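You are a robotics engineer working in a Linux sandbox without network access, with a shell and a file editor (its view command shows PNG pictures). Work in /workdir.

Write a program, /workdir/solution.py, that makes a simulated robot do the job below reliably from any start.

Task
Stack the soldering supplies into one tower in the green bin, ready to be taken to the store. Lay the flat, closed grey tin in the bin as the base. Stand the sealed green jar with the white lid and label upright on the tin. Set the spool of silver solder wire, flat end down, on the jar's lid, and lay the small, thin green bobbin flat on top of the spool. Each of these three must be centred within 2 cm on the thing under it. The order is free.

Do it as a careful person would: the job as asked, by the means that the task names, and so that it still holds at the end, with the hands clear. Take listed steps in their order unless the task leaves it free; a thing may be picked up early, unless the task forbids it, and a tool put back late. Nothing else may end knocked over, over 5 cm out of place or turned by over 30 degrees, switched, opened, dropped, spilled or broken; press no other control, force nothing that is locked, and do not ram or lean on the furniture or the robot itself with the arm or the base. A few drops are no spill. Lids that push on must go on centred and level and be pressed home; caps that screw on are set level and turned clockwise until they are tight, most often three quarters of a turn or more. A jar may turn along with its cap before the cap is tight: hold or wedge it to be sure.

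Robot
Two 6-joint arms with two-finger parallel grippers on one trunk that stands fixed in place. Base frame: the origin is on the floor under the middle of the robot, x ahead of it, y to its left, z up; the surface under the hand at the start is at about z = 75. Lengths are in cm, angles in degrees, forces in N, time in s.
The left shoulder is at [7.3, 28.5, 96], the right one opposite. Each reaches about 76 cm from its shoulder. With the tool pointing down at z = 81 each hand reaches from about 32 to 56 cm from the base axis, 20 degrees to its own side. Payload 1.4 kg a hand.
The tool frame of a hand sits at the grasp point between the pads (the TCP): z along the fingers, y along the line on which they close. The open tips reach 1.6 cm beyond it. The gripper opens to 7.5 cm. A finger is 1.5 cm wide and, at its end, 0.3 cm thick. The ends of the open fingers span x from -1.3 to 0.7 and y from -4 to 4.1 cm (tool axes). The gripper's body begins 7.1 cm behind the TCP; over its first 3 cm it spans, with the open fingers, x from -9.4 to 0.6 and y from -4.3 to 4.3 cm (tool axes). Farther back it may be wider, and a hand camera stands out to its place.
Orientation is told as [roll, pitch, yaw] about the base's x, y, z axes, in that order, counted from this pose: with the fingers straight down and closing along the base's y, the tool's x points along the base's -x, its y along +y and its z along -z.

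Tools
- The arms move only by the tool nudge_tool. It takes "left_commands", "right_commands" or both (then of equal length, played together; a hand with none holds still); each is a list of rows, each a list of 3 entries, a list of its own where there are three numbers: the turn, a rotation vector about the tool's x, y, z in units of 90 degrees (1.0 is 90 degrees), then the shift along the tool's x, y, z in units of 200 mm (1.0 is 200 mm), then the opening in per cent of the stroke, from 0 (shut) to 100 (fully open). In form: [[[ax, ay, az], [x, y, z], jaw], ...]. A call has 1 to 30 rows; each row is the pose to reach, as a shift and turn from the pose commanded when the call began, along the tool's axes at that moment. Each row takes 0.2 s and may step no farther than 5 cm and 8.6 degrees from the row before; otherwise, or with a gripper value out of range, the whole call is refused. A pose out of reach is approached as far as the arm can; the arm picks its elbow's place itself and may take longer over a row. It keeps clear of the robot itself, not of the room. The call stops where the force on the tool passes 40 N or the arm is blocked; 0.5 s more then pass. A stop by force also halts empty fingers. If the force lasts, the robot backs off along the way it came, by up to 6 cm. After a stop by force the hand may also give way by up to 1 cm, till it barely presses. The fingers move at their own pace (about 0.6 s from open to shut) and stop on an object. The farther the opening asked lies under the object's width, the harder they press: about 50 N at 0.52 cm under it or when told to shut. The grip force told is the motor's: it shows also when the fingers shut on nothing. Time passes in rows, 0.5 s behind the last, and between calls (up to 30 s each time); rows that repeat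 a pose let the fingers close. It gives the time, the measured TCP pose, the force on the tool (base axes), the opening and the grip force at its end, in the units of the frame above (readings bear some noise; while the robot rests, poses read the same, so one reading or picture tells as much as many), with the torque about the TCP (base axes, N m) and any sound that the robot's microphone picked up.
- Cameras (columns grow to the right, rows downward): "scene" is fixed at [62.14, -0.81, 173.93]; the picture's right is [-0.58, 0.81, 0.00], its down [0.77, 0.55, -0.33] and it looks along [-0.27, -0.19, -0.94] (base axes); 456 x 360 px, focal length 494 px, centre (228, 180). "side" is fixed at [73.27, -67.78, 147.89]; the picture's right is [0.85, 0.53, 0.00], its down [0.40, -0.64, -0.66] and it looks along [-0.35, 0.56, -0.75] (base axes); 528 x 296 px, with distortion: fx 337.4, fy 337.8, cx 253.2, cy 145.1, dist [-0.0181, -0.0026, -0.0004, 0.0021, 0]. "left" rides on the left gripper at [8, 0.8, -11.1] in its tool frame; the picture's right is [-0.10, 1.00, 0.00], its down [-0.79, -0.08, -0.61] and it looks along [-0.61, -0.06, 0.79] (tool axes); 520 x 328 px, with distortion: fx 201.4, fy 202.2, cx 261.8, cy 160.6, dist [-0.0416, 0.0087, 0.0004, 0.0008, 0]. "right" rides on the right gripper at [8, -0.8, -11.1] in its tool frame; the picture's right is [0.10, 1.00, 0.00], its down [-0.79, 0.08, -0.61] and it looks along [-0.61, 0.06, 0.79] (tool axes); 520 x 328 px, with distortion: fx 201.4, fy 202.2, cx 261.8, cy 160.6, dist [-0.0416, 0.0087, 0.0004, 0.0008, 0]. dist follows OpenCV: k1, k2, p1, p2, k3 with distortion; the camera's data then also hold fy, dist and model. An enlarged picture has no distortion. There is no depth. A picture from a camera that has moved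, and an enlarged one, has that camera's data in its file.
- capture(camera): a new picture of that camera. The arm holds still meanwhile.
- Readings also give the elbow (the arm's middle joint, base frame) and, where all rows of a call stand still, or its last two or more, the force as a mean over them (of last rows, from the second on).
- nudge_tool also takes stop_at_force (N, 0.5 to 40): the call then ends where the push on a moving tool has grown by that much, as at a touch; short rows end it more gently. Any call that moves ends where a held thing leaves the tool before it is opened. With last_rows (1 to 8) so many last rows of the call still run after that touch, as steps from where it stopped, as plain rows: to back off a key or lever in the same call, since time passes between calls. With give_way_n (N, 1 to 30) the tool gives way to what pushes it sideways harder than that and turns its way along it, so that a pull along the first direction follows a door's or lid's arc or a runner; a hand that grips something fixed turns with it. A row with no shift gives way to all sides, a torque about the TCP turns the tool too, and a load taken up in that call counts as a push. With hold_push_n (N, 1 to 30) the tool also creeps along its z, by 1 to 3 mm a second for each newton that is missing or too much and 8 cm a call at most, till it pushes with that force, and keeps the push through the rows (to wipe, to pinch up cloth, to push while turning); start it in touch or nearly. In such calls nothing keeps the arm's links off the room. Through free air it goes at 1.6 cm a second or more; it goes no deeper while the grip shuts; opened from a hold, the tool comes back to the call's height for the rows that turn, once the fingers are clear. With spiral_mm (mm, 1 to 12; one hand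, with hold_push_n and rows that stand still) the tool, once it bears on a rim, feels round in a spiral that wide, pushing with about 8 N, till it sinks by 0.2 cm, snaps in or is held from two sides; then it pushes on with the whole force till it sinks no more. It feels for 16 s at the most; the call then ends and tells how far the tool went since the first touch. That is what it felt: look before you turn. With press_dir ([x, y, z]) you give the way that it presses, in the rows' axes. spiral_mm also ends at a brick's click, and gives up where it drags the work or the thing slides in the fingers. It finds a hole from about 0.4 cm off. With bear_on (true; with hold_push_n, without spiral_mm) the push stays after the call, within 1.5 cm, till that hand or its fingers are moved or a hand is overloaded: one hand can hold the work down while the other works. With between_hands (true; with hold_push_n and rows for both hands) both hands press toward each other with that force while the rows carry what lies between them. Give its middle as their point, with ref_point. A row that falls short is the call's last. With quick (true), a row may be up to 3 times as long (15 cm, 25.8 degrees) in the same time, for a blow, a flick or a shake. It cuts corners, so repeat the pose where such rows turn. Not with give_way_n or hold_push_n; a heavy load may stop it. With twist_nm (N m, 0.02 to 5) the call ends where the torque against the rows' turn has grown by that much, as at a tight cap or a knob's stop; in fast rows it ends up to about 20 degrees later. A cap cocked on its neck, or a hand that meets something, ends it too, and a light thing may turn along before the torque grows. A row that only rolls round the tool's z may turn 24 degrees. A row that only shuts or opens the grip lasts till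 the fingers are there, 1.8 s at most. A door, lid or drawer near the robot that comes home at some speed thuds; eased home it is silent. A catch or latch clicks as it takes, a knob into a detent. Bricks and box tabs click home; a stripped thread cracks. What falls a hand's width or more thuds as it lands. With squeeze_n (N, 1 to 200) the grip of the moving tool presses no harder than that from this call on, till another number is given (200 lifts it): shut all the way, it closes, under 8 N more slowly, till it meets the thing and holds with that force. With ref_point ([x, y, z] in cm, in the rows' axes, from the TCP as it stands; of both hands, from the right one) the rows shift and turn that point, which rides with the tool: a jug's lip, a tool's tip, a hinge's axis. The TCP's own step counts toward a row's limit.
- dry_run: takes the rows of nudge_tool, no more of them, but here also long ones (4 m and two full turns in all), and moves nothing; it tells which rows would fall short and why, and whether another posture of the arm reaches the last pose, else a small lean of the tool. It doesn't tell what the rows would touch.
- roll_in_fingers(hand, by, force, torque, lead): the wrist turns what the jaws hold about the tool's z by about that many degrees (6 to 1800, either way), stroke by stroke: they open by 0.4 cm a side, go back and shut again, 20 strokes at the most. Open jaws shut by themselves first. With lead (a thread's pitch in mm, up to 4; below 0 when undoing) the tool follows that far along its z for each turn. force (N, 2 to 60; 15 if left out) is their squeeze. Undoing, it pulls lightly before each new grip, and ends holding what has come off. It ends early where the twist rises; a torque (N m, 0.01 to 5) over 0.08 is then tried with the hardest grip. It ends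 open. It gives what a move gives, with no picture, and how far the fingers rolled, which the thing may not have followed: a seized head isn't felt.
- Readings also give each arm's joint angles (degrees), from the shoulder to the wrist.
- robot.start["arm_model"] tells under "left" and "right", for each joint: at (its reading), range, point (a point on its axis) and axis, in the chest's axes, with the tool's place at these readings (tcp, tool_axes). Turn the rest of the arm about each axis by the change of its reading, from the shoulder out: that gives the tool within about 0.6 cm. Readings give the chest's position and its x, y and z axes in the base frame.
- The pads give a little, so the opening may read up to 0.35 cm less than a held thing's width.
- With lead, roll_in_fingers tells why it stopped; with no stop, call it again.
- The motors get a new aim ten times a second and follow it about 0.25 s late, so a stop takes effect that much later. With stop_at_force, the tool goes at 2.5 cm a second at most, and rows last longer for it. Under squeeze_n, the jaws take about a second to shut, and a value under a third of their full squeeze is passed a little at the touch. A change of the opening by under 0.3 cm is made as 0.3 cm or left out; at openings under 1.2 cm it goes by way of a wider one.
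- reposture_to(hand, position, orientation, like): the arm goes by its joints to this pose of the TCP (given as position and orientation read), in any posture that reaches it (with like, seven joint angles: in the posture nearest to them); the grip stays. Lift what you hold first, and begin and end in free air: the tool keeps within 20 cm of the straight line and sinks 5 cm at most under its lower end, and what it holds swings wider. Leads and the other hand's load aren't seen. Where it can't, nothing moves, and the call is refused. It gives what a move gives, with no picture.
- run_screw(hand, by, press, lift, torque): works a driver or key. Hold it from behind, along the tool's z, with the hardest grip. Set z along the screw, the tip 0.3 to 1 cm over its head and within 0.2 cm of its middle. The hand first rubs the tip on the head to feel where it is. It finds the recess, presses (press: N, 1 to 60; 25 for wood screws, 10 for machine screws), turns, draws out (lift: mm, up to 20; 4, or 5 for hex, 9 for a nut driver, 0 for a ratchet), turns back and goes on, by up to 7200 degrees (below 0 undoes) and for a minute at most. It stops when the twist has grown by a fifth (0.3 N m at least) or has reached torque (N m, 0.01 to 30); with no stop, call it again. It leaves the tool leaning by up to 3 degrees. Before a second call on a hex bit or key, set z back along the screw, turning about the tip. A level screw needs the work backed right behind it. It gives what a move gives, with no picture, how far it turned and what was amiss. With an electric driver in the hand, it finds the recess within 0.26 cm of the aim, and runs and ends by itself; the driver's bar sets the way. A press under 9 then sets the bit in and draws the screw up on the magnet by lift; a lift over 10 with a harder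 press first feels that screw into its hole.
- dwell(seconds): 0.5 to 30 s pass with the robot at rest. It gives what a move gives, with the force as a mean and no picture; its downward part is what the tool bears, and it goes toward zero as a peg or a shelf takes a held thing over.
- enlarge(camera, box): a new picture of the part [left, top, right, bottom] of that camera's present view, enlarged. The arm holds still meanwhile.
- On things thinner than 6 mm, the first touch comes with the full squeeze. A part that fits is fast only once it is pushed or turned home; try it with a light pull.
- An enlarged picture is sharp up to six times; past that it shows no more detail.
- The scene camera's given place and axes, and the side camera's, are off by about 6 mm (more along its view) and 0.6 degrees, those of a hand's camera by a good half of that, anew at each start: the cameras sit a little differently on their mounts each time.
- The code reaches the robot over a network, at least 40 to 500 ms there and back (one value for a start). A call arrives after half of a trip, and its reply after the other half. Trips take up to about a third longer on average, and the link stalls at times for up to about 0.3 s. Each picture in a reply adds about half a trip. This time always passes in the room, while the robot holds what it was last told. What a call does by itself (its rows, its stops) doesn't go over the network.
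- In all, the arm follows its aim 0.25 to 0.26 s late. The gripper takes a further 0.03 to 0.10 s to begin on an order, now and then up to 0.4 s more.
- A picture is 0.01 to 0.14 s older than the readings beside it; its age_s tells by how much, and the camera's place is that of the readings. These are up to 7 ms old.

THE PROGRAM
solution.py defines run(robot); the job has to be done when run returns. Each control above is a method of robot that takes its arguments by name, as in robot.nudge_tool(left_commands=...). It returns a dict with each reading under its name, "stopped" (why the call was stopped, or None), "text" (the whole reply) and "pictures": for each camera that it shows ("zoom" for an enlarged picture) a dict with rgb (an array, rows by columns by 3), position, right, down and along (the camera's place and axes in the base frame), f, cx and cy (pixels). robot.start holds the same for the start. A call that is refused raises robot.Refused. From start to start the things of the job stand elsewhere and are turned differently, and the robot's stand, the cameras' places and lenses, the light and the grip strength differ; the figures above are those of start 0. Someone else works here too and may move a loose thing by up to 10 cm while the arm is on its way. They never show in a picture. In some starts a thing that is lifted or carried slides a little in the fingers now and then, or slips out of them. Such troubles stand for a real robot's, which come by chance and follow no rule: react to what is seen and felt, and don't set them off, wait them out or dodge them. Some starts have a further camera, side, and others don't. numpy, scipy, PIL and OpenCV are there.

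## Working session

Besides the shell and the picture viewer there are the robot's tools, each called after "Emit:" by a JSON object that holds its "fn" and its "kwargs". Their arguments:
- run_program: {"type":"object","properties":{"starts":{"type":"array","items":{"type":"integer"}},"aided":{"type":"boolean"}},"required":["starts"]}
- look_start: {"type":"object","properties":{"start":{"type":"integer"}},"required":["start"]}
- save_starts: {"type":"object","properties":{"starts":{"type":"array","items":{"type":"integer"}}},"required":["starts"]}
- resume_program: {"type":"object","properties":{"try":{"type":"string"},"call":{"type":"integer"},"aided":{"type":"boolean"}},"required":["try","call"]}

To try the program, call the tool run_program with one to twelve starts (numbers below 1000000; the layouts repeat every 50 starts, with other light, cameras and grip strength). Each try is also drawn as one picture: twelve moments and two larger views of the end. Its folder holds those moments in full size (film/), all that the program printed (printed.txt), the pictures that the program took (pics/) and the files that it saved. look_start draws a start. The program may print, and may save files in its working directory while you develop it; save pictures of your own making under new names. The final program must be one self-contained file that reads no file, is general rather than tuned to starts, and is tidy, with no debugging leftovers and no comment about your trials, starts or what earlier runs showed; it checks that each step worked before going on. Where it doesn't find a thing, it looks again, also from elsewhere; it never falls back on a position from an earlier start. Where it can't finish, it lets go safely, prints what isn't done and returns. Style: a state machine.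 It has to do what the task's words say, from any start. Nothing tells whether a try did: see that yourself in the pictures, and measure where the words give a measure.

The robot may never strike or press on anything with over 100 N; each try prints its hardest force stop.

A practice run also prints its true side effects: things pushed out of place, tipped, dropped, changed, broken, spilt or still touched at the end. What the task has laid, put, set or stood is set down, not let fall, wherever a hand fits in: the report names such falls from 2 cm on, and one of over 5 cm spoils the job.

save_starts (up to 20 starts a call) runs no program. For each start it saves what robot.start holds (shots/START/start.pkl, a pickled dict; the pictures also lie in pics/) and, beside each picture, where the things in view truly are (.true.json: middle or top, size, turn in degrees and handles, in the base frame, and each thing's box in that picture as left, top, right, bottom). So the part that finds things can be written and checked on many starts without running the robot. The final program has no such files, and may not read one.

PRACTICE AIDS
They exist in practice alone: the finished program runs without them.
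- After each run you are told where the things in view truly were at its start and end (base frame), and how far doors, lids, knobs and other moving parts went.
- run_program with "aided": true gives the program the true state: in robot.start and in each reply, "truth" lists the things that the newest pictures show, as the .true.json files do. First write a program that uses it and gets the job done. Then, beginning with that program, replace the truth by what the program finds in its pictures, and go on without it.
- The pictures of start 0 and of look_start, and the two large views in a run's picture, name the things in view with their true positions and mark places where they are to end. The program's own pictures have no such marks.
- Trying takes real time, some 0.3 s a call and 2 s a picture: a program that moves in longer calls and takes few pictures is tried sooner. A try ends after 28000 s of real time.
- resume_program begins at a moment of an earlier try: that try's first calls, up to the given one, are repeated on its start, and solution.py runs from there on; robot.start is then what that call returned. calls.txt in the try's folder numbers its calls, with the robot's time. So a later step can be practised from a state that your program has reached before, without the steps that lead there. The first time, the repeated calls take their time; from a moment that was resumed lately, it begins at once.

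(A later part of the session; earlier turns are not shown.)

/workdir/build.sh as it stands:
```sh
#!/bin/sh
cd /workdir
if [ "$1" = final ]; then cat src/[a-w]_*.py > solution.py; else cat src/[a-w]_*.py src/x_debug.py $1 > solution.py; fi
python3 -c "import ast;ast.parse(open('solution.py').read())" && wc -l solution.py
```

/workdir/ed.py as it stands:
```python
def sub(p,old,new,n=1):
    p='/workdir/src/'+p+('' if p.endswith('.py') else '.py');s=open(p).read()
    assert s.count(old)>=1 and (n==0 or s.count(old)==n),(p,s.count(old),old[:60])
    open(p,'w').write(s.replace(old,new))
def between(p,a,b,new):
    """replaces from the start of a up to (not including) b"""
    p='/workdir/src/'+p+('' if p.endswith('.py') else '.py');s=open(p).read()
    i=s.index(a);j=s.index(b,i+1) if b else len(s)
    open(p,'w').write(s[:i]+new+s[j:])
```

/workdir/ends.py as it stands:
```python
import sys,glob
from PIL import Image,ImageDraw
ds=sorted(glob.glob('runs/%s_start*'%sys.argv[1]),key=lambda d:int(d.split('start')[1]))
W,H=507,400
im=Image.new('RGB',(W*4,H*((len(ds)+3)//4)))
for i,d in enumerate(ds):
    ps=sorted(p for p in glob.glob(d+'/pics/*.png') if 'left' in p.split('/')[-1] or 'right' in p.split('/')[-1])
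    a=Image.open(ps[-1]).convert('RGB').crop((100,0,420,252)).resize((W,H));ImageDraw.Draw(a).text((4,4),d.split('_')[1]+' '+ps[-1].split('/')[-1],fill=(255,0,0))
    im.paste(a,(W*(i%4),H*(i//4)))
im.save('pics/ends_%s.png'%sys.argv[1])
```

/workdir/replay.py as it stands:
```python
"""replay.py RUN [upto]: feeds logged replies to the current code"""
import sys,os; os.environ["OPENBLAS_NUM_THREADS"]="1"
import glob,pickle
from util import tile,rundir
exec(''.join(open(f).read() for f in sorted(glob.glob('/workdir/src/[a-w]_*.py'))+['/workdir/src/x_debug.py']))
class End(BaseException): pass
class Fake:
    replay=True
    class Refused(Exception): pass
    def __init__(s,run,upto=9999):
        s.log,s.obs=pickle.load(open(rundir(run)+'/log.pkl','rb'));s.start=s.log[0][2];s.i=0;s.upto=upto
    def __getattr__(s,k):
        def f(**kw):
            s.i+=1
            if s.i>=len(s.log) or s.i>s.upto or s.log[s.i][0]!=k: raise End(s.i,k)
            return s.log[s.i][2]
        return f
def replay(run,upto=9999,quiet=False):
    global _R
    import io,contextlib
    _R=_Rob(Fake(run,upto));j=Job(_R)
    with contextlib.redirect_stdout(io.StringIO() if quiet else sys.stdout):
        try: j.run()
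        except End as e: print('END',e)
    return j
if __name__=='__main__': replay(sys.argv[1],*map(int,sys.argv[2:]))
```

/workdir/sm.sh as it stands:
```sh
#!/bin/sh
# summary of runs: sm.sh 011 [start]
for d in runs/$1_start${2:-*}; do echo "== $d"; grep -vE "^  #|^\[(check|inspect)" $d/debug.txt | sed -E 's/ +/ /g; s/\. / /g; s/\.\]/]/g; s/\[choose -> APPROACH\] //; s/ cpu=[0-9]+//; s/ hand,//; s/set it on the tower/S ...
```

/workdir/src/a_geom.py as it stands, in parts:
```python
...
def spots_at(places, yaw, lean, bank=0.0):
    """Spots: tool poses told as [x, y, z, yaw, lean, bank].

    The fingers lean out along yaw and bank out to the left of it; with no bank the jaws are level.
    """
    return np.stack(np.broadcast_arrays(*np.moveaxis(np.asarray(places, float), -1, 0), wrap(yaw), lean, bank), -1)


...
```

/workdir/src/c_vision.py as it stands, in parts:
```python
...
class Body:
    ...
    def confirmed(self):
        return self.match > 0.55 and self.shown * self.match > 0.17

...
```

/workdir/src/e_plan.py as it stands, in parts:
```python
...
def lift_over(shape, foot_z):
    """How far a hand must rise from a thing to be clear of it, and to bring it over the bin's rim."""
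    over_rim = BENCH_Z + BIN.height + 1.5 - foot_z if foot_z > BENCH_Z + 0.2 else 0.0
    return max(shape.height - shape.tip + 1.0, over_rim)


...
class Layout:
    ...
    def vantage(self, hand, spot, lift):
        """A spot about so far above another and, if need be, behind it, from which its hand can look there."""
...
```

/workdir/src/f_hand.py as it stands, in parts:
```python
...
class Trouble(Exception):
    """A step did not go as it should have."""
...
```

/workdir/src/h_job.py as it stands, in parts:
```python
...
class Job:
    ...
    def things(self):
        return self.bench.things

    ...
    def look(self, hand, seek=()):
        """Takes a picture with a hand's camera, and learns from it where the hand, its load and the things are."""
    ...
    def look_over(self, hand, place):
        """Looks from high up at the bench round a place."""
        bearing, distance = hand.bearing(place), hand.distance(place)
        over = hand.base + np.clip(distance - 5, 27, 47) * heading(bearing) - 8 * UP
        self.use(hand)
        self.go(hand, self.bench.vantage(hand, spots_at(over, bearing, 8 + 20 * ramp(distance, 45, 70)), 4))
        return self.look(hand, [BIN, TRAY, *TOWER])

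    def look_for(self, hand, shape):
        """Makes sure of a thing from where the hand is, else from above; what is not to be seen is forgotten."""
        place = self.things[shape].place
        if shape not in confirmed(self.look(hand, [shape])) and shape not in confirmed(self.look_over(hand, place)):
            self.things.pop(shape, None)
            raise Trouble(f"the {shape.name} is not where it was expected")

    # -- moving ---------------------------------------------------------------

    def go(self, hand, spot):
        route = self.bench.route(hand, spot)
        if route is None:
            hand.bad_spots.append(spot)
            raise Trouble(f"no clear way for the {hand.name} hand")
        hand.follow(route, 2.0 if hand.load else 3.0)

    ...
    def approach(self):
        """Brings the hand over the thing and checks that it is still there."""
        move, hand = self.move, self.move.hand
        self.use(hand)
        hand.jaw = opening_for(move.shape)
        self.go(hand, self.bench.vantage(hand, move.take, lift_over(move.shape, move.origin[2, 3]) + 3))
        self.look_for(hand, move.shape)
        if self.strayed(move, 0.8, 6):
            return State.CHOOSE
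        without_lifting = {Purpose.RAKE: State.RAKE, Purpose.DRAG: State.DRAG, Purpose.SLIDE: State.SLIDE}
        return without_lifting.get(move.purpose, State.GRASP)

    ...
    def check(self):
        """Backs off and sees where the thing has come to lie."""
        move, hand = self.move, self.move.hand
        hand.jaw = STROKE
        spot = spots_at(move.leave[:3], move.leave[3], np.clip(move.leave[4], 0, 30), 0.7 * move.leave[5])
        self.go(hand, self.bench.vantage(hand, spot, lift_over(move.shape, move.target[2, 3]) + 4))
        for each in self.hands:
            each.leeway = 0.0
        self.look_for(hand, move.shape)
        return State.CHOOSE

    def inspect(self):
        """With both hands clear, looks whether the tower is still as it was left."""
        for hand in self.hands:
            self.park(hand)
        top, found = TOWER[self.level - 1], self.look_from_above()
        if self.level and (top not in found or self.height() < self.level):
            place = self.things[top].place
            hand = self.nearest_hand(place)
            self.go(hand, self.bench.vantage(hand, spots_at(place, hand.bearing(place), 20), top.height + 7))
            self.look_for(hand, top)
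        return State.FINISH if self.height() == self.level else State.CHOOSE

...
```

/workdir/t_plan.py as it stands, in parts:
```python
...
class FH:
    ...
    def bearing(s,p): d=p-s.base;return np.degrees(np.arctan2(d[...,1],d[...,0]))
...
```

View /workdir/pics/a.png

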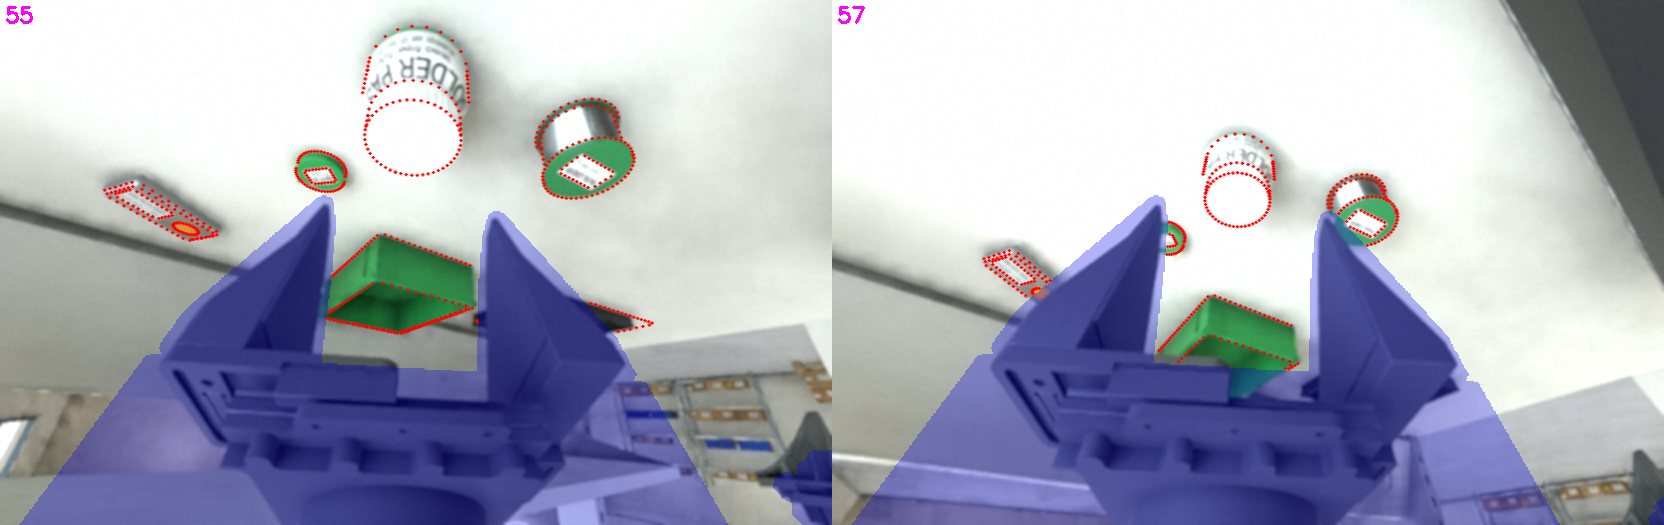

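```bash
cd /workdir && cat > t_e.py <<'EOF'
from ed import *
between('h_job','''    def look_for(self, hand, shape):''','''    # -- moving -----''','''    def look_for(self, hand, shape, spot, lift):
        """Makes sure of a thing from so far over a spot, else from high up; what is not to be seen is forgotten."""
        place = self.things[shape].place
        self.go(hand, self.bench.vantage(hand, spot, lift))
        if shape not in confirmed(self.look(hand, [shape])) and shape not in confirmed(self.look_over(hand, place)):
            self.things.pop(shape, None)
            hand.bad_spots.append(spot)
            raise Trouble(f"the {shape.name} is not where it was expected")

''')
sub('h_job','''        self.go(hand, self.bench.vantage(hand, move.take, lift_over(move.shape, move.origin[2, 3]) + 3))
        self.look_for(hand, move.shape)
''','''        self.look_for(hand, move.shape, move.take, lift_over(move.shape, move.origin[2, 3]) + 3)
''')
sub('h_job','''        self.go(hand, self.bench.vantage(hand, spot, lift_over(move.shape, move.target[2, 3]) + 4))
        for each in self.hands:
            each.leeway = 0.0
        self.look_for(hand, move.shape)
''','''        self.look_for(hand, move.shape, spot, lift_over(move.shape, move.target[2, 3]) + 4)
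        for each in self.hands:
            each.leeway = 0.0
''')
sub('h_job','''            self.go(hand, self.bench.vantage(hand, spots_at(place, hand.bearing(place), 20), top.height + 7))
            self.look_for(hand, top)
''','''            self.look_for(hand, top, spots_at(place, hand.bearing(place), 20), top.height + 7)
''')
EOF
python3 t_e.py && ./build.sh && for r in 28/30015 28/30167 24/20100; do python3 replay.py $r | grep -vE "^  #" | tail -3 | cut -c1-200; done
```

```text
2335 solution.pyTraceback (most recent call last):
  File "/workdir/replay.py", line 26, in <module>
    if __name__=='__main__': replay(sys.argv[1],*map(int,sys.argv[2:]))
                             ~~~~~~^^^^^^^^^^^^^^^^^^^^^^^^^^^^^^^^^^^^
  File "/workdir/replay.py", line 21, in replay
    _R=_Rob(Fake(run,upto));j=Job(_R)
            ~~~~^^^^^^^^^^
  File "/workdir/replay.py", line 11, in __init__
    s.log,s.obs=pickle.load(open(rundir(run)+'/log.pkl','rb'));s.start=s.log[0][2];s.i=0;s.upto=upto
                            ~~~~^^^^^^^^^^^^^^^^^^^^^^^^^^^^^
FileNotFoundError: [Errno 2] No such file or directory: '/workdir/runs/028_start30015/log.pkl'
Traceback (most recent call last):
  File "/workdir/replay.py", line 26, in <module>
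    if __name__=='__main__': replay(sys.argv[1],*map(int,sys.argv[2:]))
                             ~~~~~~^^^^^^^^^^^^^^^^^^^^^^^^^^^^^^^^^^^^
  File "/workdir/replay.py", line 21, in replay
    _R=_Rob(Fake(run,upto));j=Job(_R)
            ~~~~^^^^^^^^^^
  File "/workdir/replay.py", line 11, in __init__
    s.log,s.obs=pickle.load(open(rundir(run)+'/log.pkl','rb'));s.start=s.log[0][2];s.i=0;s.upto=upto
                            ~~~~^^^^^^^^^^^^^^^^^^^^^^^^^^^^^
FileNotFoundError: [Errno 2] No such file or directory: '/workdir/runs/028_start30167/log.pkl'
Traceback (most recent call last):
  File "/workdir/replay.py", line 26, in <module>
    if __name__=='__main__': replay(sys.argv[1],*map(int,sys.argv[2:]))
                             ~~~~~~^^^^^^^^^^^^^^^^^^^^^^^^^^^^^^^^^^^^
  File "/workdir/replay.py", line 21, in replay
    _R=_Rob(Fake(run,upto));j=Job(_R)
            ~~~~^^^^^^^^^^
  File "/workdir/replay.py", line 11, in __init__
    s.log,s.obs=pickle.load(open(rundir(run)+'/log.pkl','rb'));s.start=s.log[0][2];s.i=0;s.upto=upto
                            ~~~~^^^^^^^^^^^^^^^^^^^^^^^^^^^^^
FileNotFoundError: [Errno 2] No such file or directory: '/workdir/runs/024_start20100/log.pkl'
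```

Emit:
{"fn": "run_program", "kwargs": {"starts": [419,40030,40132,40234,40335,40436,40537,40639,40740,40841,40943,41044]}}

```text
start 419: the program ran to its end; ended at 464 s after 257 calls; force stops 0; side effects: none; picture: runs/035_start419/film.png
truly, at the start (base frame, cm): desiccant tin middle [65.5, -24.1, 75.7], turned 56.0 degrees; green pass bin 901 top [64.3, 5.0, 75.4], turned -86.0 degrees; cold paste jar middle [46.3, 3.0, 78.0], turned -30.0 degrees; solder spool middle [39.7, 12.3, 77.0], turned -79.0 degrees; solder wick bobbin middle [48.8, -13.0, 75.4], turned -42.0 degrees; lid middle [46.3, 3.0, 80.6], turned -30.0 degrees; pin headers box middle [40.0, -70.0, 78.0], turned -60.0 degrees
truly, at the end (base frame, cm): desiccant tin middle [59.9, 5.8, 76.1], turned 7.0 degrees; green pass bin 901 top [61.5, 6.0, 75.4], turned -83.0 degrees; cold paste jar middle [59.8, 5.8, 79.8], turned -131.0 degrees; solder spool middle [59.3, 5.1, 85.1], turned -85.0 degrees; solder wick bobbin middle [59.5, 5.0, 87.6], turned -49.0 degrees; pin headers box middle [40.0, -70.0, 78.0], turned -60.0 degrees; small transformer middle [59.1, 43.5, 77.7], turned -79.0 degrees; black antistatic tray middle [59.3, 40.0, 76.2], turned -83.0 degrees; small transformer middle [59.6, 36.6, 77.7], turned -88.0 degrees
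CARRY: the right arm stopped in row 6 (right hand): the held thing left the tool; the commanded pose is now the measured one
RESULT RAKE bank -52.0 from [ 65.4 -25. ] planned [-7.8  0.9] got [-6.  10.7]
RESULT RAKE bank 52.0 from [ 59.4 -14.3] planned [-2.2 -4.3] got [-3.1 -4.7]
RESULT RAKE bank 52.0 from [ 56.3 -19. ] planned [-5.1 -5.6] got [-4.5 -7.7]
RESULT RAKE bank 0.0 from [ 51.8 -26.6] planned [-1.1  1.3] got [-1.9  2.1]
The tower stands in the bin.

start 40030: the program ran to its end; ended at 230 s after 132 calls; force stops 0; side effects: none; picture: runs/035_start40030/film.png
truly, at the start (base frame, cm): desiccant tin middle [46.7, -13.1, 75.7], turned -122.0 degrees; green pass bin 901 top [55.0, 9.2, 75.4], turned -86.0 degrees; cold paste jar middle [37.0, 7.2, 78.0], turned -30.0 degrees; solder spool middle [27.7, 14.0, 77.0], turned 98.0 degrees; solder wick bobbin middle [29.3, -7.7, 75.4], turned 134.0 degrees; lid middle [37.0, 7.2, 80.6], turned -30.0 degrees; green pass bin middle [55.0, 9.2, 78.0], turned -86.0 degrees; small transformer middle [50.3, 40.8, 77.7], turned -88.0 degrees; pin headers box middle [50.0, -75.0, 78.0], turned -60.0 degrees; black antistatic tray middle [50.0, 44.2, 76.2], turned -83.0 degrees; small transformer middle [49.8, 47.7, 77.7], turned -79.0 degrees
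truly, at the end (base frame, cm): desiccant tin middle [53.6, 9.0, 76.1], turned 124.0 degrees; cold paste jar middle [53.5, 9.4, 79.8], turned -17.0 degrees; solder spool middle [53.2, 9.6, 85.1], turned 120.0 degrees; solder wick bobbin middle [53.0, 9.8, 87.6], turned 170.0 degrees; small transformer middle [49.8, 47.7, 77.7], turned -79.0 degrees; small transformer middle [50.3, 40.8, 77.7], turned -88.0 degrees; black antistatic tray middle [50.0, 44.2, 76.2], turned -83.0 degrees; pin headers box middle [50.0, -75.0, 78.0], turned -60.0 degrees
The tower stands in the bin.

start 40132: the program ran to its end; ended at 170 s after 107 calls; force stops 0; side effects: none; picture: runs/035_start40132/film.png
truly, at the start (base frame, cm): desiccant tin middle [48.3, 1.0, 75.7], turned -119.0 degrees; green pass bin 901 top [55.0, 20.7, 75.4], turned -86.0 degrees; cold paste jar middle [37.0, 18.7, 78.0], turned -30.0 degrees; solder spool middle [29.0, 38.4, 77.0], turned -145.0 degrees; solder wick bobbin middle [31.1, -2.2, 75.4], turned -91.0 degrees; lid middle [37.0, 18.7, 80.6], turned -30.0 degrees; small transformer middle [50.3, 52.3, 77.7], turned -88.0 degrees; black antistatic tray middle [50.0, 55.7, 76.2], turned -83.0 degrees; small transformer middle [49.8, 59.2, 77.7], turned -79.0 degrees; green pass bin middle [55.0, 20.7, 78.0], turned -86.0 degrees; pin headers box middle [50.0, -70.0, 78.0], turned -60.0 degrees
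truly, at the end (base frame, cm): desiccant tin middle [53.3, 20.7, 76.1], turned -56.0 degrees; green pass bin 901 top [55.0, 20.7, 75.4], turned -86.0 degrees; cold paste jar middle [53.2, 20.8, 79.8], turned -21.0 degrees; solder spool middle [53.1, 20.7, 85.1], turned 136.0 degrees; solder wick bobbin middle [53.1, 21.0, 87.6], turned -47.0 degrees; small transformer middle [50.3, 52.3, 77.7], turned -88.0 degrees; small transformer middle [49.8, 59.2, 77.7], turned -79.0 degrees; black antistatic tray middle [50.0, 55.7, 76.2], turned -83.0 degrees; pin headers box middle [50.0, -70.0, 78.0], turned -60.0 degrees; lid middle [53.2, 20.8, 82.4], turned -21.0 degrees; green pass bin middle [55.0, 20.7, 78.0], turned -86.0 degrees
The tower stands in the bin.

start 40234: the program ran to its end; ended at 265 s after 144 calls; force stops 0; side effects: none; picture: runs/035_start40234/film.png
truly, at the start (base frame, cm): desiccant tin middle [62.9, -8.0, 75.7], turned 71.0 degrees; green pass bin 901 top [60.0, 15.9, 75.4], turned -86.0 degrees; cold paste jar middle [42.0, 13.9, 78.0], turned -30.0 degrees; solder spool middle [34.9, 24.7, 77.0], turned 73.0 degrees; solder wick bobbin middle [54.8, 2.0, 75.4], turned -157.0 degrees; lid middle [42.0, 13.9, 80.6], turned -30.0 degrees; green pass bin middle [60.0, 15.9, 78.0], turned -86.0 degrees; pin headers box middle [55.0, -65.0, 78.0], turned -60.0 degrees; small transformer middle [55.3, 47.5, 77.7], turned -88.0 degrees; black antistatic tray middle [55.0, 50.9, 76.2], turned -83.0 degrees; small transformer middle [54.8, 54.4, 77.7], turned -79.0 degrees
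truly, at the end (base frame, cm): desiccant tin middle [58.4, 15.9, 76.1], turned -46.0 degrees; green pass bin 901 top [60.0, 15.9, 75.4], turned -86.0 degrees; cold paste jar middle [58.3, 16.1, 79.8], turned -21.0 degrees; solder spool middle [58.1, 16.1, 85.1], turned 68.0 degrees; solder wick bobbin middle [58.0, 16.2, 87.6], turned -97.0 degrees; small transformer middle [54.8, 54.4, 77.7], turned -79.0 degrees; small transformer middle [55.3, 47.5, 77.7], turned -88.0 degrees; black antistatic tray middle [55.0, 50.9, 76.2], turned -83.0 degrees; pin headers box middle [55.0, -65.0, 78.0], turned -60.0 degrees
RESULT RAKE bank 0.0 from [62.1 -7.7] planned [-1.4  1. ] got [-1.4  1. ]
The tower stands in the bin.

start 40335: the program ran to its end; ended at 367 s after 178 calls; force stops 0; side effects: none; picture: runs/035_start40335/film.png
truly, at the start (base frame, cm): desiccant tin middle [71.4, -20.8, 75.7], turned -137.0 degrees; green pass bin 901 top [76.6, 0.0, 75.4], turned -86.0 degrees; cold paste jar middle [58.6, -2.0, 78.0], turned -30.0 degrees; solder spool middle [60.4, 14.2, 77.0], turned -178.0 degrees; solder wick bobbin middle [56.0, -18.8, 75.4], turned 100.0 degrees; lid middle [58.6, -2.0, 80.6], turned -30.0 degrees
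truly, at the end (base frame, cm): desiccant tin middle [73.6, 0.1, 76.1], turned -176.0 degrees; green pass bin 901 top [73.9, -0.1, 75.4], turned -85.0 degrees; cold paste jar middle [73.5, -0.1, 79.8], turned -30.0 degrees; solder spool middle [73.4, -0.3, 85.1], turned 125.0 degrees; solder wick bobbin middle [73.0, -0.8, 87.6], turned 116.0 degrees; pin headers box middle [55.0, -75.0, 78.0], turned -60.0 degrees
RESULT RAKE bank 52.0 from [ 70.1 -20.9] planned [-2.5  3.7] got [-1.6  3.8]
The tower stands in the bin.

start 40436: the program ran to its end; ended at 268 s after 139 calls; force stops 0; side effects: none; picture: runs/035_start40436/film.png
truly, at the start (base frame, cm): desiccant tin middle [42.4, -1.6, 75.7], turned -108.0 degrees; green pass bin 901 top [50.0, 22.9, 75.4], turned -86.0 degrees; cold paste jar middle [32.0, 20.9, 78.0], turned -30.0 degrees; solder spool middle [28.9, 34.1, 77.0], turned 176.0 degrees; solder wick bobbin middle [28.7, 6.3, 75.4], turned -82.0 degrees; lid middle [32.0, 20.9, 80.6], turned -30.0 degrees; green pass bin middle [50.0, 22.9, 78.0], turned -86.0 degrees; small transformer middle [45.3, 54.5, 77.7], turned -88.0 degrees; black antistatic tray middle [45.0, 57.9, 76.2], turned -83.0 degrees; pin headers box middle [45.0, -70.0, 78.0], turned -60.0 degrees; small transformer middle [44.8, 61.4, 77.7], turned -79.0 degrees
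truly, at the end (base frame, cm): desiccant tin middle [48.4, 22.8, 76.1], turned 4.0 degrees; green pass bin 901 top [50.0, 22.9, 75.4], turned -86.0 degrees; cold paste jar middle [48.2, 23.1, 79.8], turned -2.0 degrees; solder spool middle [48.0, 23.0, 85.1], turned 114.0 degrees; solder wick bobbin middle [47.9, 23.0, 87.6], turned -29.0 degrees; small transformer middle [45.3, 54.5, 77.7], turned -88.0 degrees; small transformer middle [44.8, 61.4, 77.7], turned -79.0 degrees; black antistatic tray middle [45.0, 57.9, 76.2], turned -83.0 degrees; pin headers box middle [45.0, -70.0, 78.0], turned -60.0 degrees; lid middle [48.2, 23.1, 82.4], turned -2.0 degrees; green pass bin middle [50.0, 22.9, 78.0], turned -86.0 degrees
GRASP: the tin is not under the hand
CARRY: the left arm stopped in row 6 (left hand): the held thing left the tool; the commanded pose is now the measured one
The tower stands in the bin.

start 40537: the program ran to its end; ended at 433 s after 202 calls; force stops 0; side effects: none; picture: runs/035_start40537/film.png
truly, at the start (base frame, cm): desiccant tin middle [66.9, -7.7, 75.7], turned 76.0 degrees; green pass bin 901 top [78.1, 10.0, 75.4], turned -86.0 degrees; cold paste jar middle [60.1, 8.0, 78.0], turned -30.0 degrees; solder spool middle [54.7, 25.5, 77.0], turned 105.0 degrees; solder wick bobbin middle [51.4, -4.3, 75.4], turned 25.0 degrees; lid middle [60.1, 8.0, 80.6], turned -30.0 degrees; pin headers box middle [55.0, -65.0, 78.0], turned -60.0 degrees
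truly, at the end (base frame, cm): desiccant tin middle [74.1, 10.3, 76.1], turned 2.0 degrees; cold paste jar middle [74.1, 10.6, 79.8], turned -32.0 degrees; solder spool middle [74.0, 10.5, 85.1], turned 152.0 degrees; solder wick bobbin middle [73.8, 10.8, 87.6], turned 44.0 degrees; pin headers box middle [55.0, -65.0, 78.0], turned -60.0 degrees
RESULT RAKE bank -40.0 from [66.5 -8.6] planned [-4.1  1.7] got [-5.7  1.6]
The tower stands in the bin.

start 40639: the program ran to its end; ended at 206 s after 124 calls; force stops 0; side effects: none; picture: runs/035_start40639/film.png
truly, at the start (base frame, cm): desiccant tin middle [56.8, -27.4, 75.7], turned -129.0 degrees; green pass bin 901 top [60.0, -2.5, 75.4], turned -86.0 degrees; cold paste jar middle [42.0, -4.5, 78.0], turned -30.0 degrees; solder spool middle [36.2, 7.2, 77.0], turned -30.0 degrees; solder wick bobbin middle [47.2, -27.6, 75.4], turned 111.0 degrees; lid middle [42.0, -4.5, 80.6], turned -30.0 degrees; green pass bin middle [60.0, -2.5, 78.0], turned -86.0 degrees; small transformer middle [55.3, 29.1, 77.7], turned -88.0 degrees
truly, at the end (base frame, cm): desiccant tin middle [58.4, -2.3, 76.1], turned -130.0 degrees; green pass bin 901 top [60.0, -2.5, 75.4], turned -86.0 degrees; cold paste jar middle [58.2, -2.5, 79.8], turned -41.0 degrees; solder spool middle [57.9, -2.8, 85.1], turned -55.0 degrees; solder wick bobbin middle [57.6, -2.6, 87.6], turned 136.0 degrees; small transformer middle [54.8, 36.0, 77.7], turned -79.0 degrees; black antistatic tray middle [55.0, 32.5, 76.2], turned -83.0 degrees; pin headers box middle [55.0, -70.0, 78.0], turned -60.0 degrees; small transformer middle [55.3, 29.1, 77.7], turned -88.0 degrees
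GRASP: the right arm stopped in row 7 (right hand): the held thing left the tool; the commanded pose is now the measured one
The tower stands in the bin.

start 40740: the program ran to its end; ended at 172 s after 112 calls; force stops 0; side effects: none; picture: runs/035_start40740/film.png
truly, at the start (base frame, cm): desiccant tin middle [50.2, -2.7, 75.7], turned 17.0 degrees; green pass bin 901 top [55.0, 21.9, 75.4], turned -86.0 degrees; cold paste jar middle [37.0, 19.9, 78.0], turned -30.0 degrees; solder spool middle [31.2, 38.7, 77.0], turned -177.0 degrees; solder wick bobbin middle [27.8, 13.6, 75.4], turned -146.0 degrees; lid middle [37.0, 19.9, 80.6], turned -30.0 degrees; small transformer middle [50.3, 53.5, 77.7], turned -88.0 degrees; green pass bin middle [55.0, 21.9, 78.0], turned -86.0 degrees; black antistatic tray middle [50.0, 56.9, 76.2], turned -83.0 degrees; small transformer middle [49.8, 60.4, 77.7], turned -79.0 degrees; pin headers box middle [50.0, -65.0, 78.0], turned -60.0 degrees
truly, at the end (base frame, cm): desiccant tin middle [55.4, 22.0, 76.1], turned 4.0 degrees; green pass bin 901 top [55.0, 21.9, 75.4], turned -86.0 degrees; cold paste jar middle [55.3, 22.1, 79.8], turned -22.0 degrees; solder spool middle [55.0, 22.0, 85.1], turned 140.0 degrees; solder wick bobbin middle [54.8, 22.1, 87.6], turned -115.0 degrees; small transformer middle [50.3, 53.5, 77.7], turned -88.0 degrees; small transformer middle [49.8, 60.4, 77.7], turned -79.0 degrees; black antistatic tray middle [50.0, 56.9, 76.2], turned -83.0 degrees; pin headers box middle [50.0, -65.0, 78.0], turned -60.0 degrees; lid middle [55.3, 22.1, 82.4], turned -22.0 degrees; green pass bin middle [55.0, 21.9, 78.0], turned -86.0 degrees
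The tower stands in the bin.

start 40841: the program ran to its end; ended at 208 s after 121 calls; force stops 0; side effects: none; picture: runs/035_start40841/film.png
truly, at the start (base frame, cm): desiccant tin middle [63.8, -12.3, 75.7], turned 41.0 degrees; green pass bin 901 top [53.4, 5.0, 75.4], turned -86.0 degrees; cold paste jar middle [35.4, 3.0, 78.0], turned -30.0 degrees; solder spool middle [45.5, 19.3, 77.0], turned 26.0 degrees; solder wick bobbin middle [45.6, -17.0, 75.4], turned -94.0 degrees; lid middle [35.4, 3.0, 80.6], turned -30.0 degrees; green pass bin middle [53.4, 5.0, 78.0], turned -86.0 degrees; small transformer middle [48.7, 36.6, 77.7], turned -88.0 degrees; black antistatic tray middle [48.4, 40.0, 76.2], turned -83.0 degrees; small transformer middle [48.2, 43.5, 77.7], turned -79.0 degrees
truly, at the end (base frame, cm): desiccant tin middle [51.7, 5.0, 76.1], turned 64.0 degrees; green pass bin 901 top [53.4, 5.0, 75.4], turned -86.0 degrees; cold paste jar middle [51.5, 5.2, 79.8], turned -15.0 degrees; solder spool middle [51.2, 5.2, 85.1], turned 43.0 degrees; solder wick bobbin middle [51.0, 5.3, 87.6], turned -72.0 degrees; small transformer middle [48.2, 43.5, 77.7], turned -79.0 degrees; black antistatic tray middle [48.4, 40.0, 76.2], turned -83.0 degrees; small transformer middle [48.7, 36.6, 77.7], turned -88.0 degrees; pin headers box middle [55.0, -70.0, 78.0], turned -60.0 degrees
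RESULT RAKE bank 40.0 from [ 63.8 -13. ] planned [-4.  -2.6] got [-4.9 -3.4]
The tower stands in the bin.

start 40943: the program ran to its end; ended at 165 s after 106 calls; force stops 0; side effects: none; picture: runs/035_start40943/film.png
truly, at the start (base frame, cm): desiccant tin middle [30.7, -27.8, 75.7], turned 56.0 degrees; green pass bin 901 top [41.9, 0.0, 75.4], turned -86.0 degrees; cold paste jar middle [23.9, -2.0, 78.0], turned -30.0 degrees; solder spool middle [22.6, 11.7, 77.0], turned 102.0 degrees; solder wick bobbin middle [29.7, -18.5, 75.4], turned -178.0 degrees; lid middle [23.9, -2.0, 80.6], turned -30.0 degrees; green pass bin middle [41.9, 0.0, 78.0], turned -86.0 degrees; small transformer middle [37.2, 31.6, 77.7], turned -88.0 degrees; black antistatic tray middle [36.9, 35.0, 76.2], turned -83.0 degrees; small transformer middle [36.7, 38.5, 77.7], turned -79.0 degrees
truly, at the end (base frame, cm): desiccant tin middle [42.0, -0.2, 76.1], turned 64.0 degrees; green pass bin 901 top [41.9, 0.0, 75.4], turned -86.0 degrees; cold paste jar middle [41.9, -0.3, 79.8], turned -48.0 degrees; solder spool middle [42.1, -0.6, 85.1], turned 179.0 degrees; solder wick bobbin middle [42.0, -0.6, 87.6], turned 179.0 degrees; small transformer middle [36.7, 38.5, 77.7], turned -79.0 degrees; black antistatic tray middle [36.9, 35.0, 76.2], turned -83.0 degrees; small transformer middle [37.2, 31.6, 77.7], turned -88.0 degrees; pin headers box middle [45.0, -75.0, 78.0], turned -60.0 degrees
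The tower stands in the bin.

start 41044: the program ran to its end; ended at 254 s after 151 calls; force stops 0; side effects: none; picture: runs/035_start41044/film.png
truly, at the start (base frame, cm): desiccant tin middle [51.8, -6.9, 75.7], turned 37.0 degrees; green pass bin 901 top [55.0, 14.8, 75.4], turned -86.0 degrees; cold paste jar middle [37.0, 12.8, 78.0], turned -30.0 degrees; solder spool middle [34.9, 33.5, 77.0], turned 178.0 degrees; solder wick bobbin middle [30.3, -8.7, 75.4], turned 15.0 degrees; lid middle [37.0, 12.8, 80.6], turned -30.0 degrees; small transformer middle [50.3, 46.4, 77.7], turned -88.0 degrees; green pass bin middle [55.0, 14.8, 78.0], turned -86.0 degrees; black antistatic tray middle [50.0, 49.8, 76.2], turned -83.0 degrees; small transformer middle [49.8, 53.3, 77.7], turned -79.0 degrees; pin headers box middle [50.0, -70.0, 78.0], turned -60.0 degrees
truly, at the end (base frame, cm): desiccant tin middle [53.5, 14.6, 76.1], turned -56.0 degrees; cold paste jar middle [53.3, 14.8, 79.8], turned -18.0 degrees; solder spool middle [53.0, 14.6, 85.1], turned 154.0 degrees; solder wick bobbin middle [53.0, 14.7, 87.6], turned 55.0 degrees; small transformer middle [49.8, 53.3, 77.7], turned -79.0 degrees; small transformer middle [50.3, 46.4, 77.7], turned -88.0 degrees; black antistatic tray middle [50.0, 49.8, 76.2], turned -83.0 degrees; pin headers box middle [50.0, -70.0, 78.0], turned -60.0 degrees
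RESULT RAKE bank 52.0 from [57.9  0.8] planned [-6.8 -3.5] got [-7.7 -5. ]
The tower stands in the bin.
```

```bash
cd /workdir && rm -rf src_v5 && cp -r src src_v5 && W=180 ./sm.sh 035 419 && W=180 ./sm.sh 035 40436 && W=180 ./sm.sh 035 40537 && python3 ends.py 035
```

```text
== runs/035_start419
[survey -> CHOOSE] t=21 front 16.2 bin[64.2 4.3 75 ] tin[ 65.6 -24.9 75 ] bob[ 48.6 -13.5 75 ] jar[46.1 2.3 75 ] spo[39.7 11.5 75 ] tra[57.6 36.2 75 ] mounts [[8.06, 0.6, -11.11], 
right spool: RELAY t=21 cost 1.2 take [40 11 78 51 20 0] leave [32 -0 78 50 20 0]
right jar: RELAY t=58 cost 1.6 take [46 2 78 39 25 0] leave [ 36 -12 78 32 25 0]
 TEXT ight joints allow a turn about the tool's z of: [120.0, -120.0] / chest position: [0.01, 0.01, 95.99] / chest axes: [[1.0, 0.0, 0.0], [0.0, 1.0, 0.0], [0.0, 0.0, 1.0]] / stop
CARRY: the right arm stopped in row 6 (right hand): the held thing left the tool; the commanded pose is now the measured one
[survey -> CHOOSE] t=90 front 16.2 bin[61.9 4.2 75 ] tin[ 65.6 -24.9 75 ] bob[ 48.5 -13.6 75 ] tra[57.9 37.4 75 ] spo[32.1 0 75 ] JAR[44.7 -7.5 75 ] mounts [[8.06, 0.6, -11.11], [7
right toppled jar: stand it up
t=90 cost 14.3 take [45 -8 78 92 52 0] leave [ 32 -16 78 -16 -38 0]
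left bin: SLIDE t=135 cost 9.8 take [57 12 80 4 56 0] leave [42 15 80 4 56 0]
right tin: RAKE t=172 cost 15.5 take [ 69 -25 77 75 0 -52] leave [ 60 -23 77 75 0 -52]
RESULT RAKE bank -52.0 from [ 65.4 -25 ] planned [-7.8 0.9] got [-6 10.7]
right tin: RAKE t=207 cost 16.4 take [ 61 -9 77 -53 0 52] leave [ 57 -14 77 -53 0 52]
RESULT RAKE bank 52.0 from [ 59.4 -14.3] planned [-2.2 -4.3] got [-3.1 -4.7]
right tin: RAKE t=241 cost 8.6 take [ 60 -15 77 -57 0 52] leave [ 55 -23 77 -57 0 52]
RESULT RAKE bank 52.0 from [ 56.3 -19 ] planned [-5.1 -5.6] got [-4.5 -7.7]
right tin: RAKE t=271 cost 8.0 take [ 52 -32 77 5 40 0] leave [ 49 -30 77 5 40 0]
RESULT RAKE bank 0.0 from [ 51.8 -26.6] planned [-1.1 1.3] got [-1.9 2.1]
right tin: STACK t=301 cost 4.2 take [ 49 -25 77 43 34 0] leave [47 7 77 5 34 0]
right jar: STACK t=334 cost 0.4 take [ 32 -16 78 28 30 0] leave [48 7 80 42 30 0]
right spool: STACK t=371 cost 0.6 take [32 -0 78 49 30 0] leave [48 7 86 42 30 0]
right bobbin: STACK t=401 cost 0.8 take [ 48 -14 77 21 30 0] leave [47 6 89 12 30 0]
right bin: SLIDE t=432 cost 7.8 take [44 -1 80 4 52 0] leave [56 -3 80 4 52 0]
The tower stands in the bin.
== runs/035_start40436
[survey -> CHOOSE] t=22 front 19.5 bin[50.9 23 75 ] tin[43 -1.4 75 ] bob[29.4 6.7 75 ] spo[30 34.5 75 ] jar[32.8 21.1 75 ] tra[46.2 53.7 75 ] mounts [[7.4, 1.16, -10.34], [8.0, -0.
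left tin: STACK t=22 cost 3.5 take [ 43 -1 77 -109 20 0] leave [49 23 77 4 20 0]
GRASP: the tin is not under the hand
[survey -> CHOOSE] t=54 front 19.5 bin[50.9 23 75 ] tin[35.9 -2.1 75 ] bob[29.3 6.6 75 ] spo[29.7 34.4 75 ] jar[32.8 21.1 75 ] tra[46.3 55.5 75 ] mounts [[7.4, 1.16, -10.34], [8.0,
left tin: STACK t=54 cost 3.9 take [ 36 -2 77 -107 20 0] leave [49 23 77 4 20 0]
 TEXT ft joints allow a turn about the tool's z of: [50.0, -190.0] / chest position: [0.0, -0.01, 96.0] / chest axes: [[1.0, 0.0, 0.0], [0.0, 1.0, 0.0], [0.0, 0.0, 1.0]] / stopped 
CARRY: the left arm stopped in row 6 (left hand): the held thing left the tool; the commanded pose is now the measured one
[survey -> CHOOSE] t=94 front 19.5 bin[50.9 23 75 ] bob[29.3 6.6 75 ] spo[29.7 34.4 75 ] jar[32.8 21.1 75 ] tra[46.3 55.5 75 ] tin[36.7 0.4 75 ] mounts [[7.4, 1.16, -10.34], [8.0, 
left tin: STACK t=94 cost 4.6 take [ 37 1 77 -112 20 0] leave [49 23 77 4 20 0]
left jar: STACK t=142 cost 0.2 take [ 33 21 78 -33 25 0] leave [49 23 80 -9 25 0]
left spool: STACK t=183 cost 0.7 take [30 34 78 57 25 0] leave [49 23 86 -9 25 0]
left bobbin: STACK t=223 cost 0.1 take [ 29 7 77 -61 20 0] leave [49 23 89 -9 20 0]
The tower stands in the bin.
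== runs/035_start40537
[survey -> CHOOSE] t=25 front 30.0 tin[66.4 -8.6 75 ] bob[50.9 -5.2 75 ] jar[59.6 7 75 ] spo[54.4 24.7 75 ] tra[70.6 45.9 75 ] bin[77.3 8.8 75 ] mounts [[8.1, 0.77, -10.81], [7.82,
left jar: RELAY t=25 cost 2.5 take [ 59 7 78 -24 30 0] leave [ 44 8 78 -31 30 0]
left bin: SLIDE t=79 cost 9.5 take [71 16 80 3 56 0] leave [56 19 80 3 56 0]
 TEXT / left joints allow a turn about the tool's z of: [130.0, -100.0] / chest position: [-0.0, -0.01, 95.99] / chest axes: [[1.0, 0.0, 0.0], [0.0, 1.0, 0.0], [0.0, 0.0, 1.0]]
right tin: RAKE t=117 cost 14.8 take [ 69 -12 77 109 0 -40] leave [ 63 -10 77 109 0 -40]
RESULT RAKE bank -40.0 from [66.5 -8.6] planned [-4.1 1.7] got [-5.7 1.6]
right tin: RELAY t=158 cost 14.1 take [60 -9 77 75 47 0] leave [ 41 -15 77 -26 47 0]
left tin: STACK t=209 cost 3.6 take [ 43 -16 77 -26 30 0] leave [61 12 77 4 30 0]
left jar: STACK t=260 cost 0.4 take [ 44 8 78 -29 30 0] leave [ 61 12 80 -17 30 0]
left spool: STACK t=307 cost 1.7 take [ 54 25 78 -66 34 0] leave [ 61 12 86 -17 34 0]
left bobbin: STACK t=349 cost 0.8 take [ 51 -5 77 -38 34 0] leave [ 61 12 89 -17 34 0]
left bin: SLIDE t=392 cost 6.4 take [56 19 80 3 52 0] leave [69 17 80 3 52 0]
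The tower stands in the bin.
```

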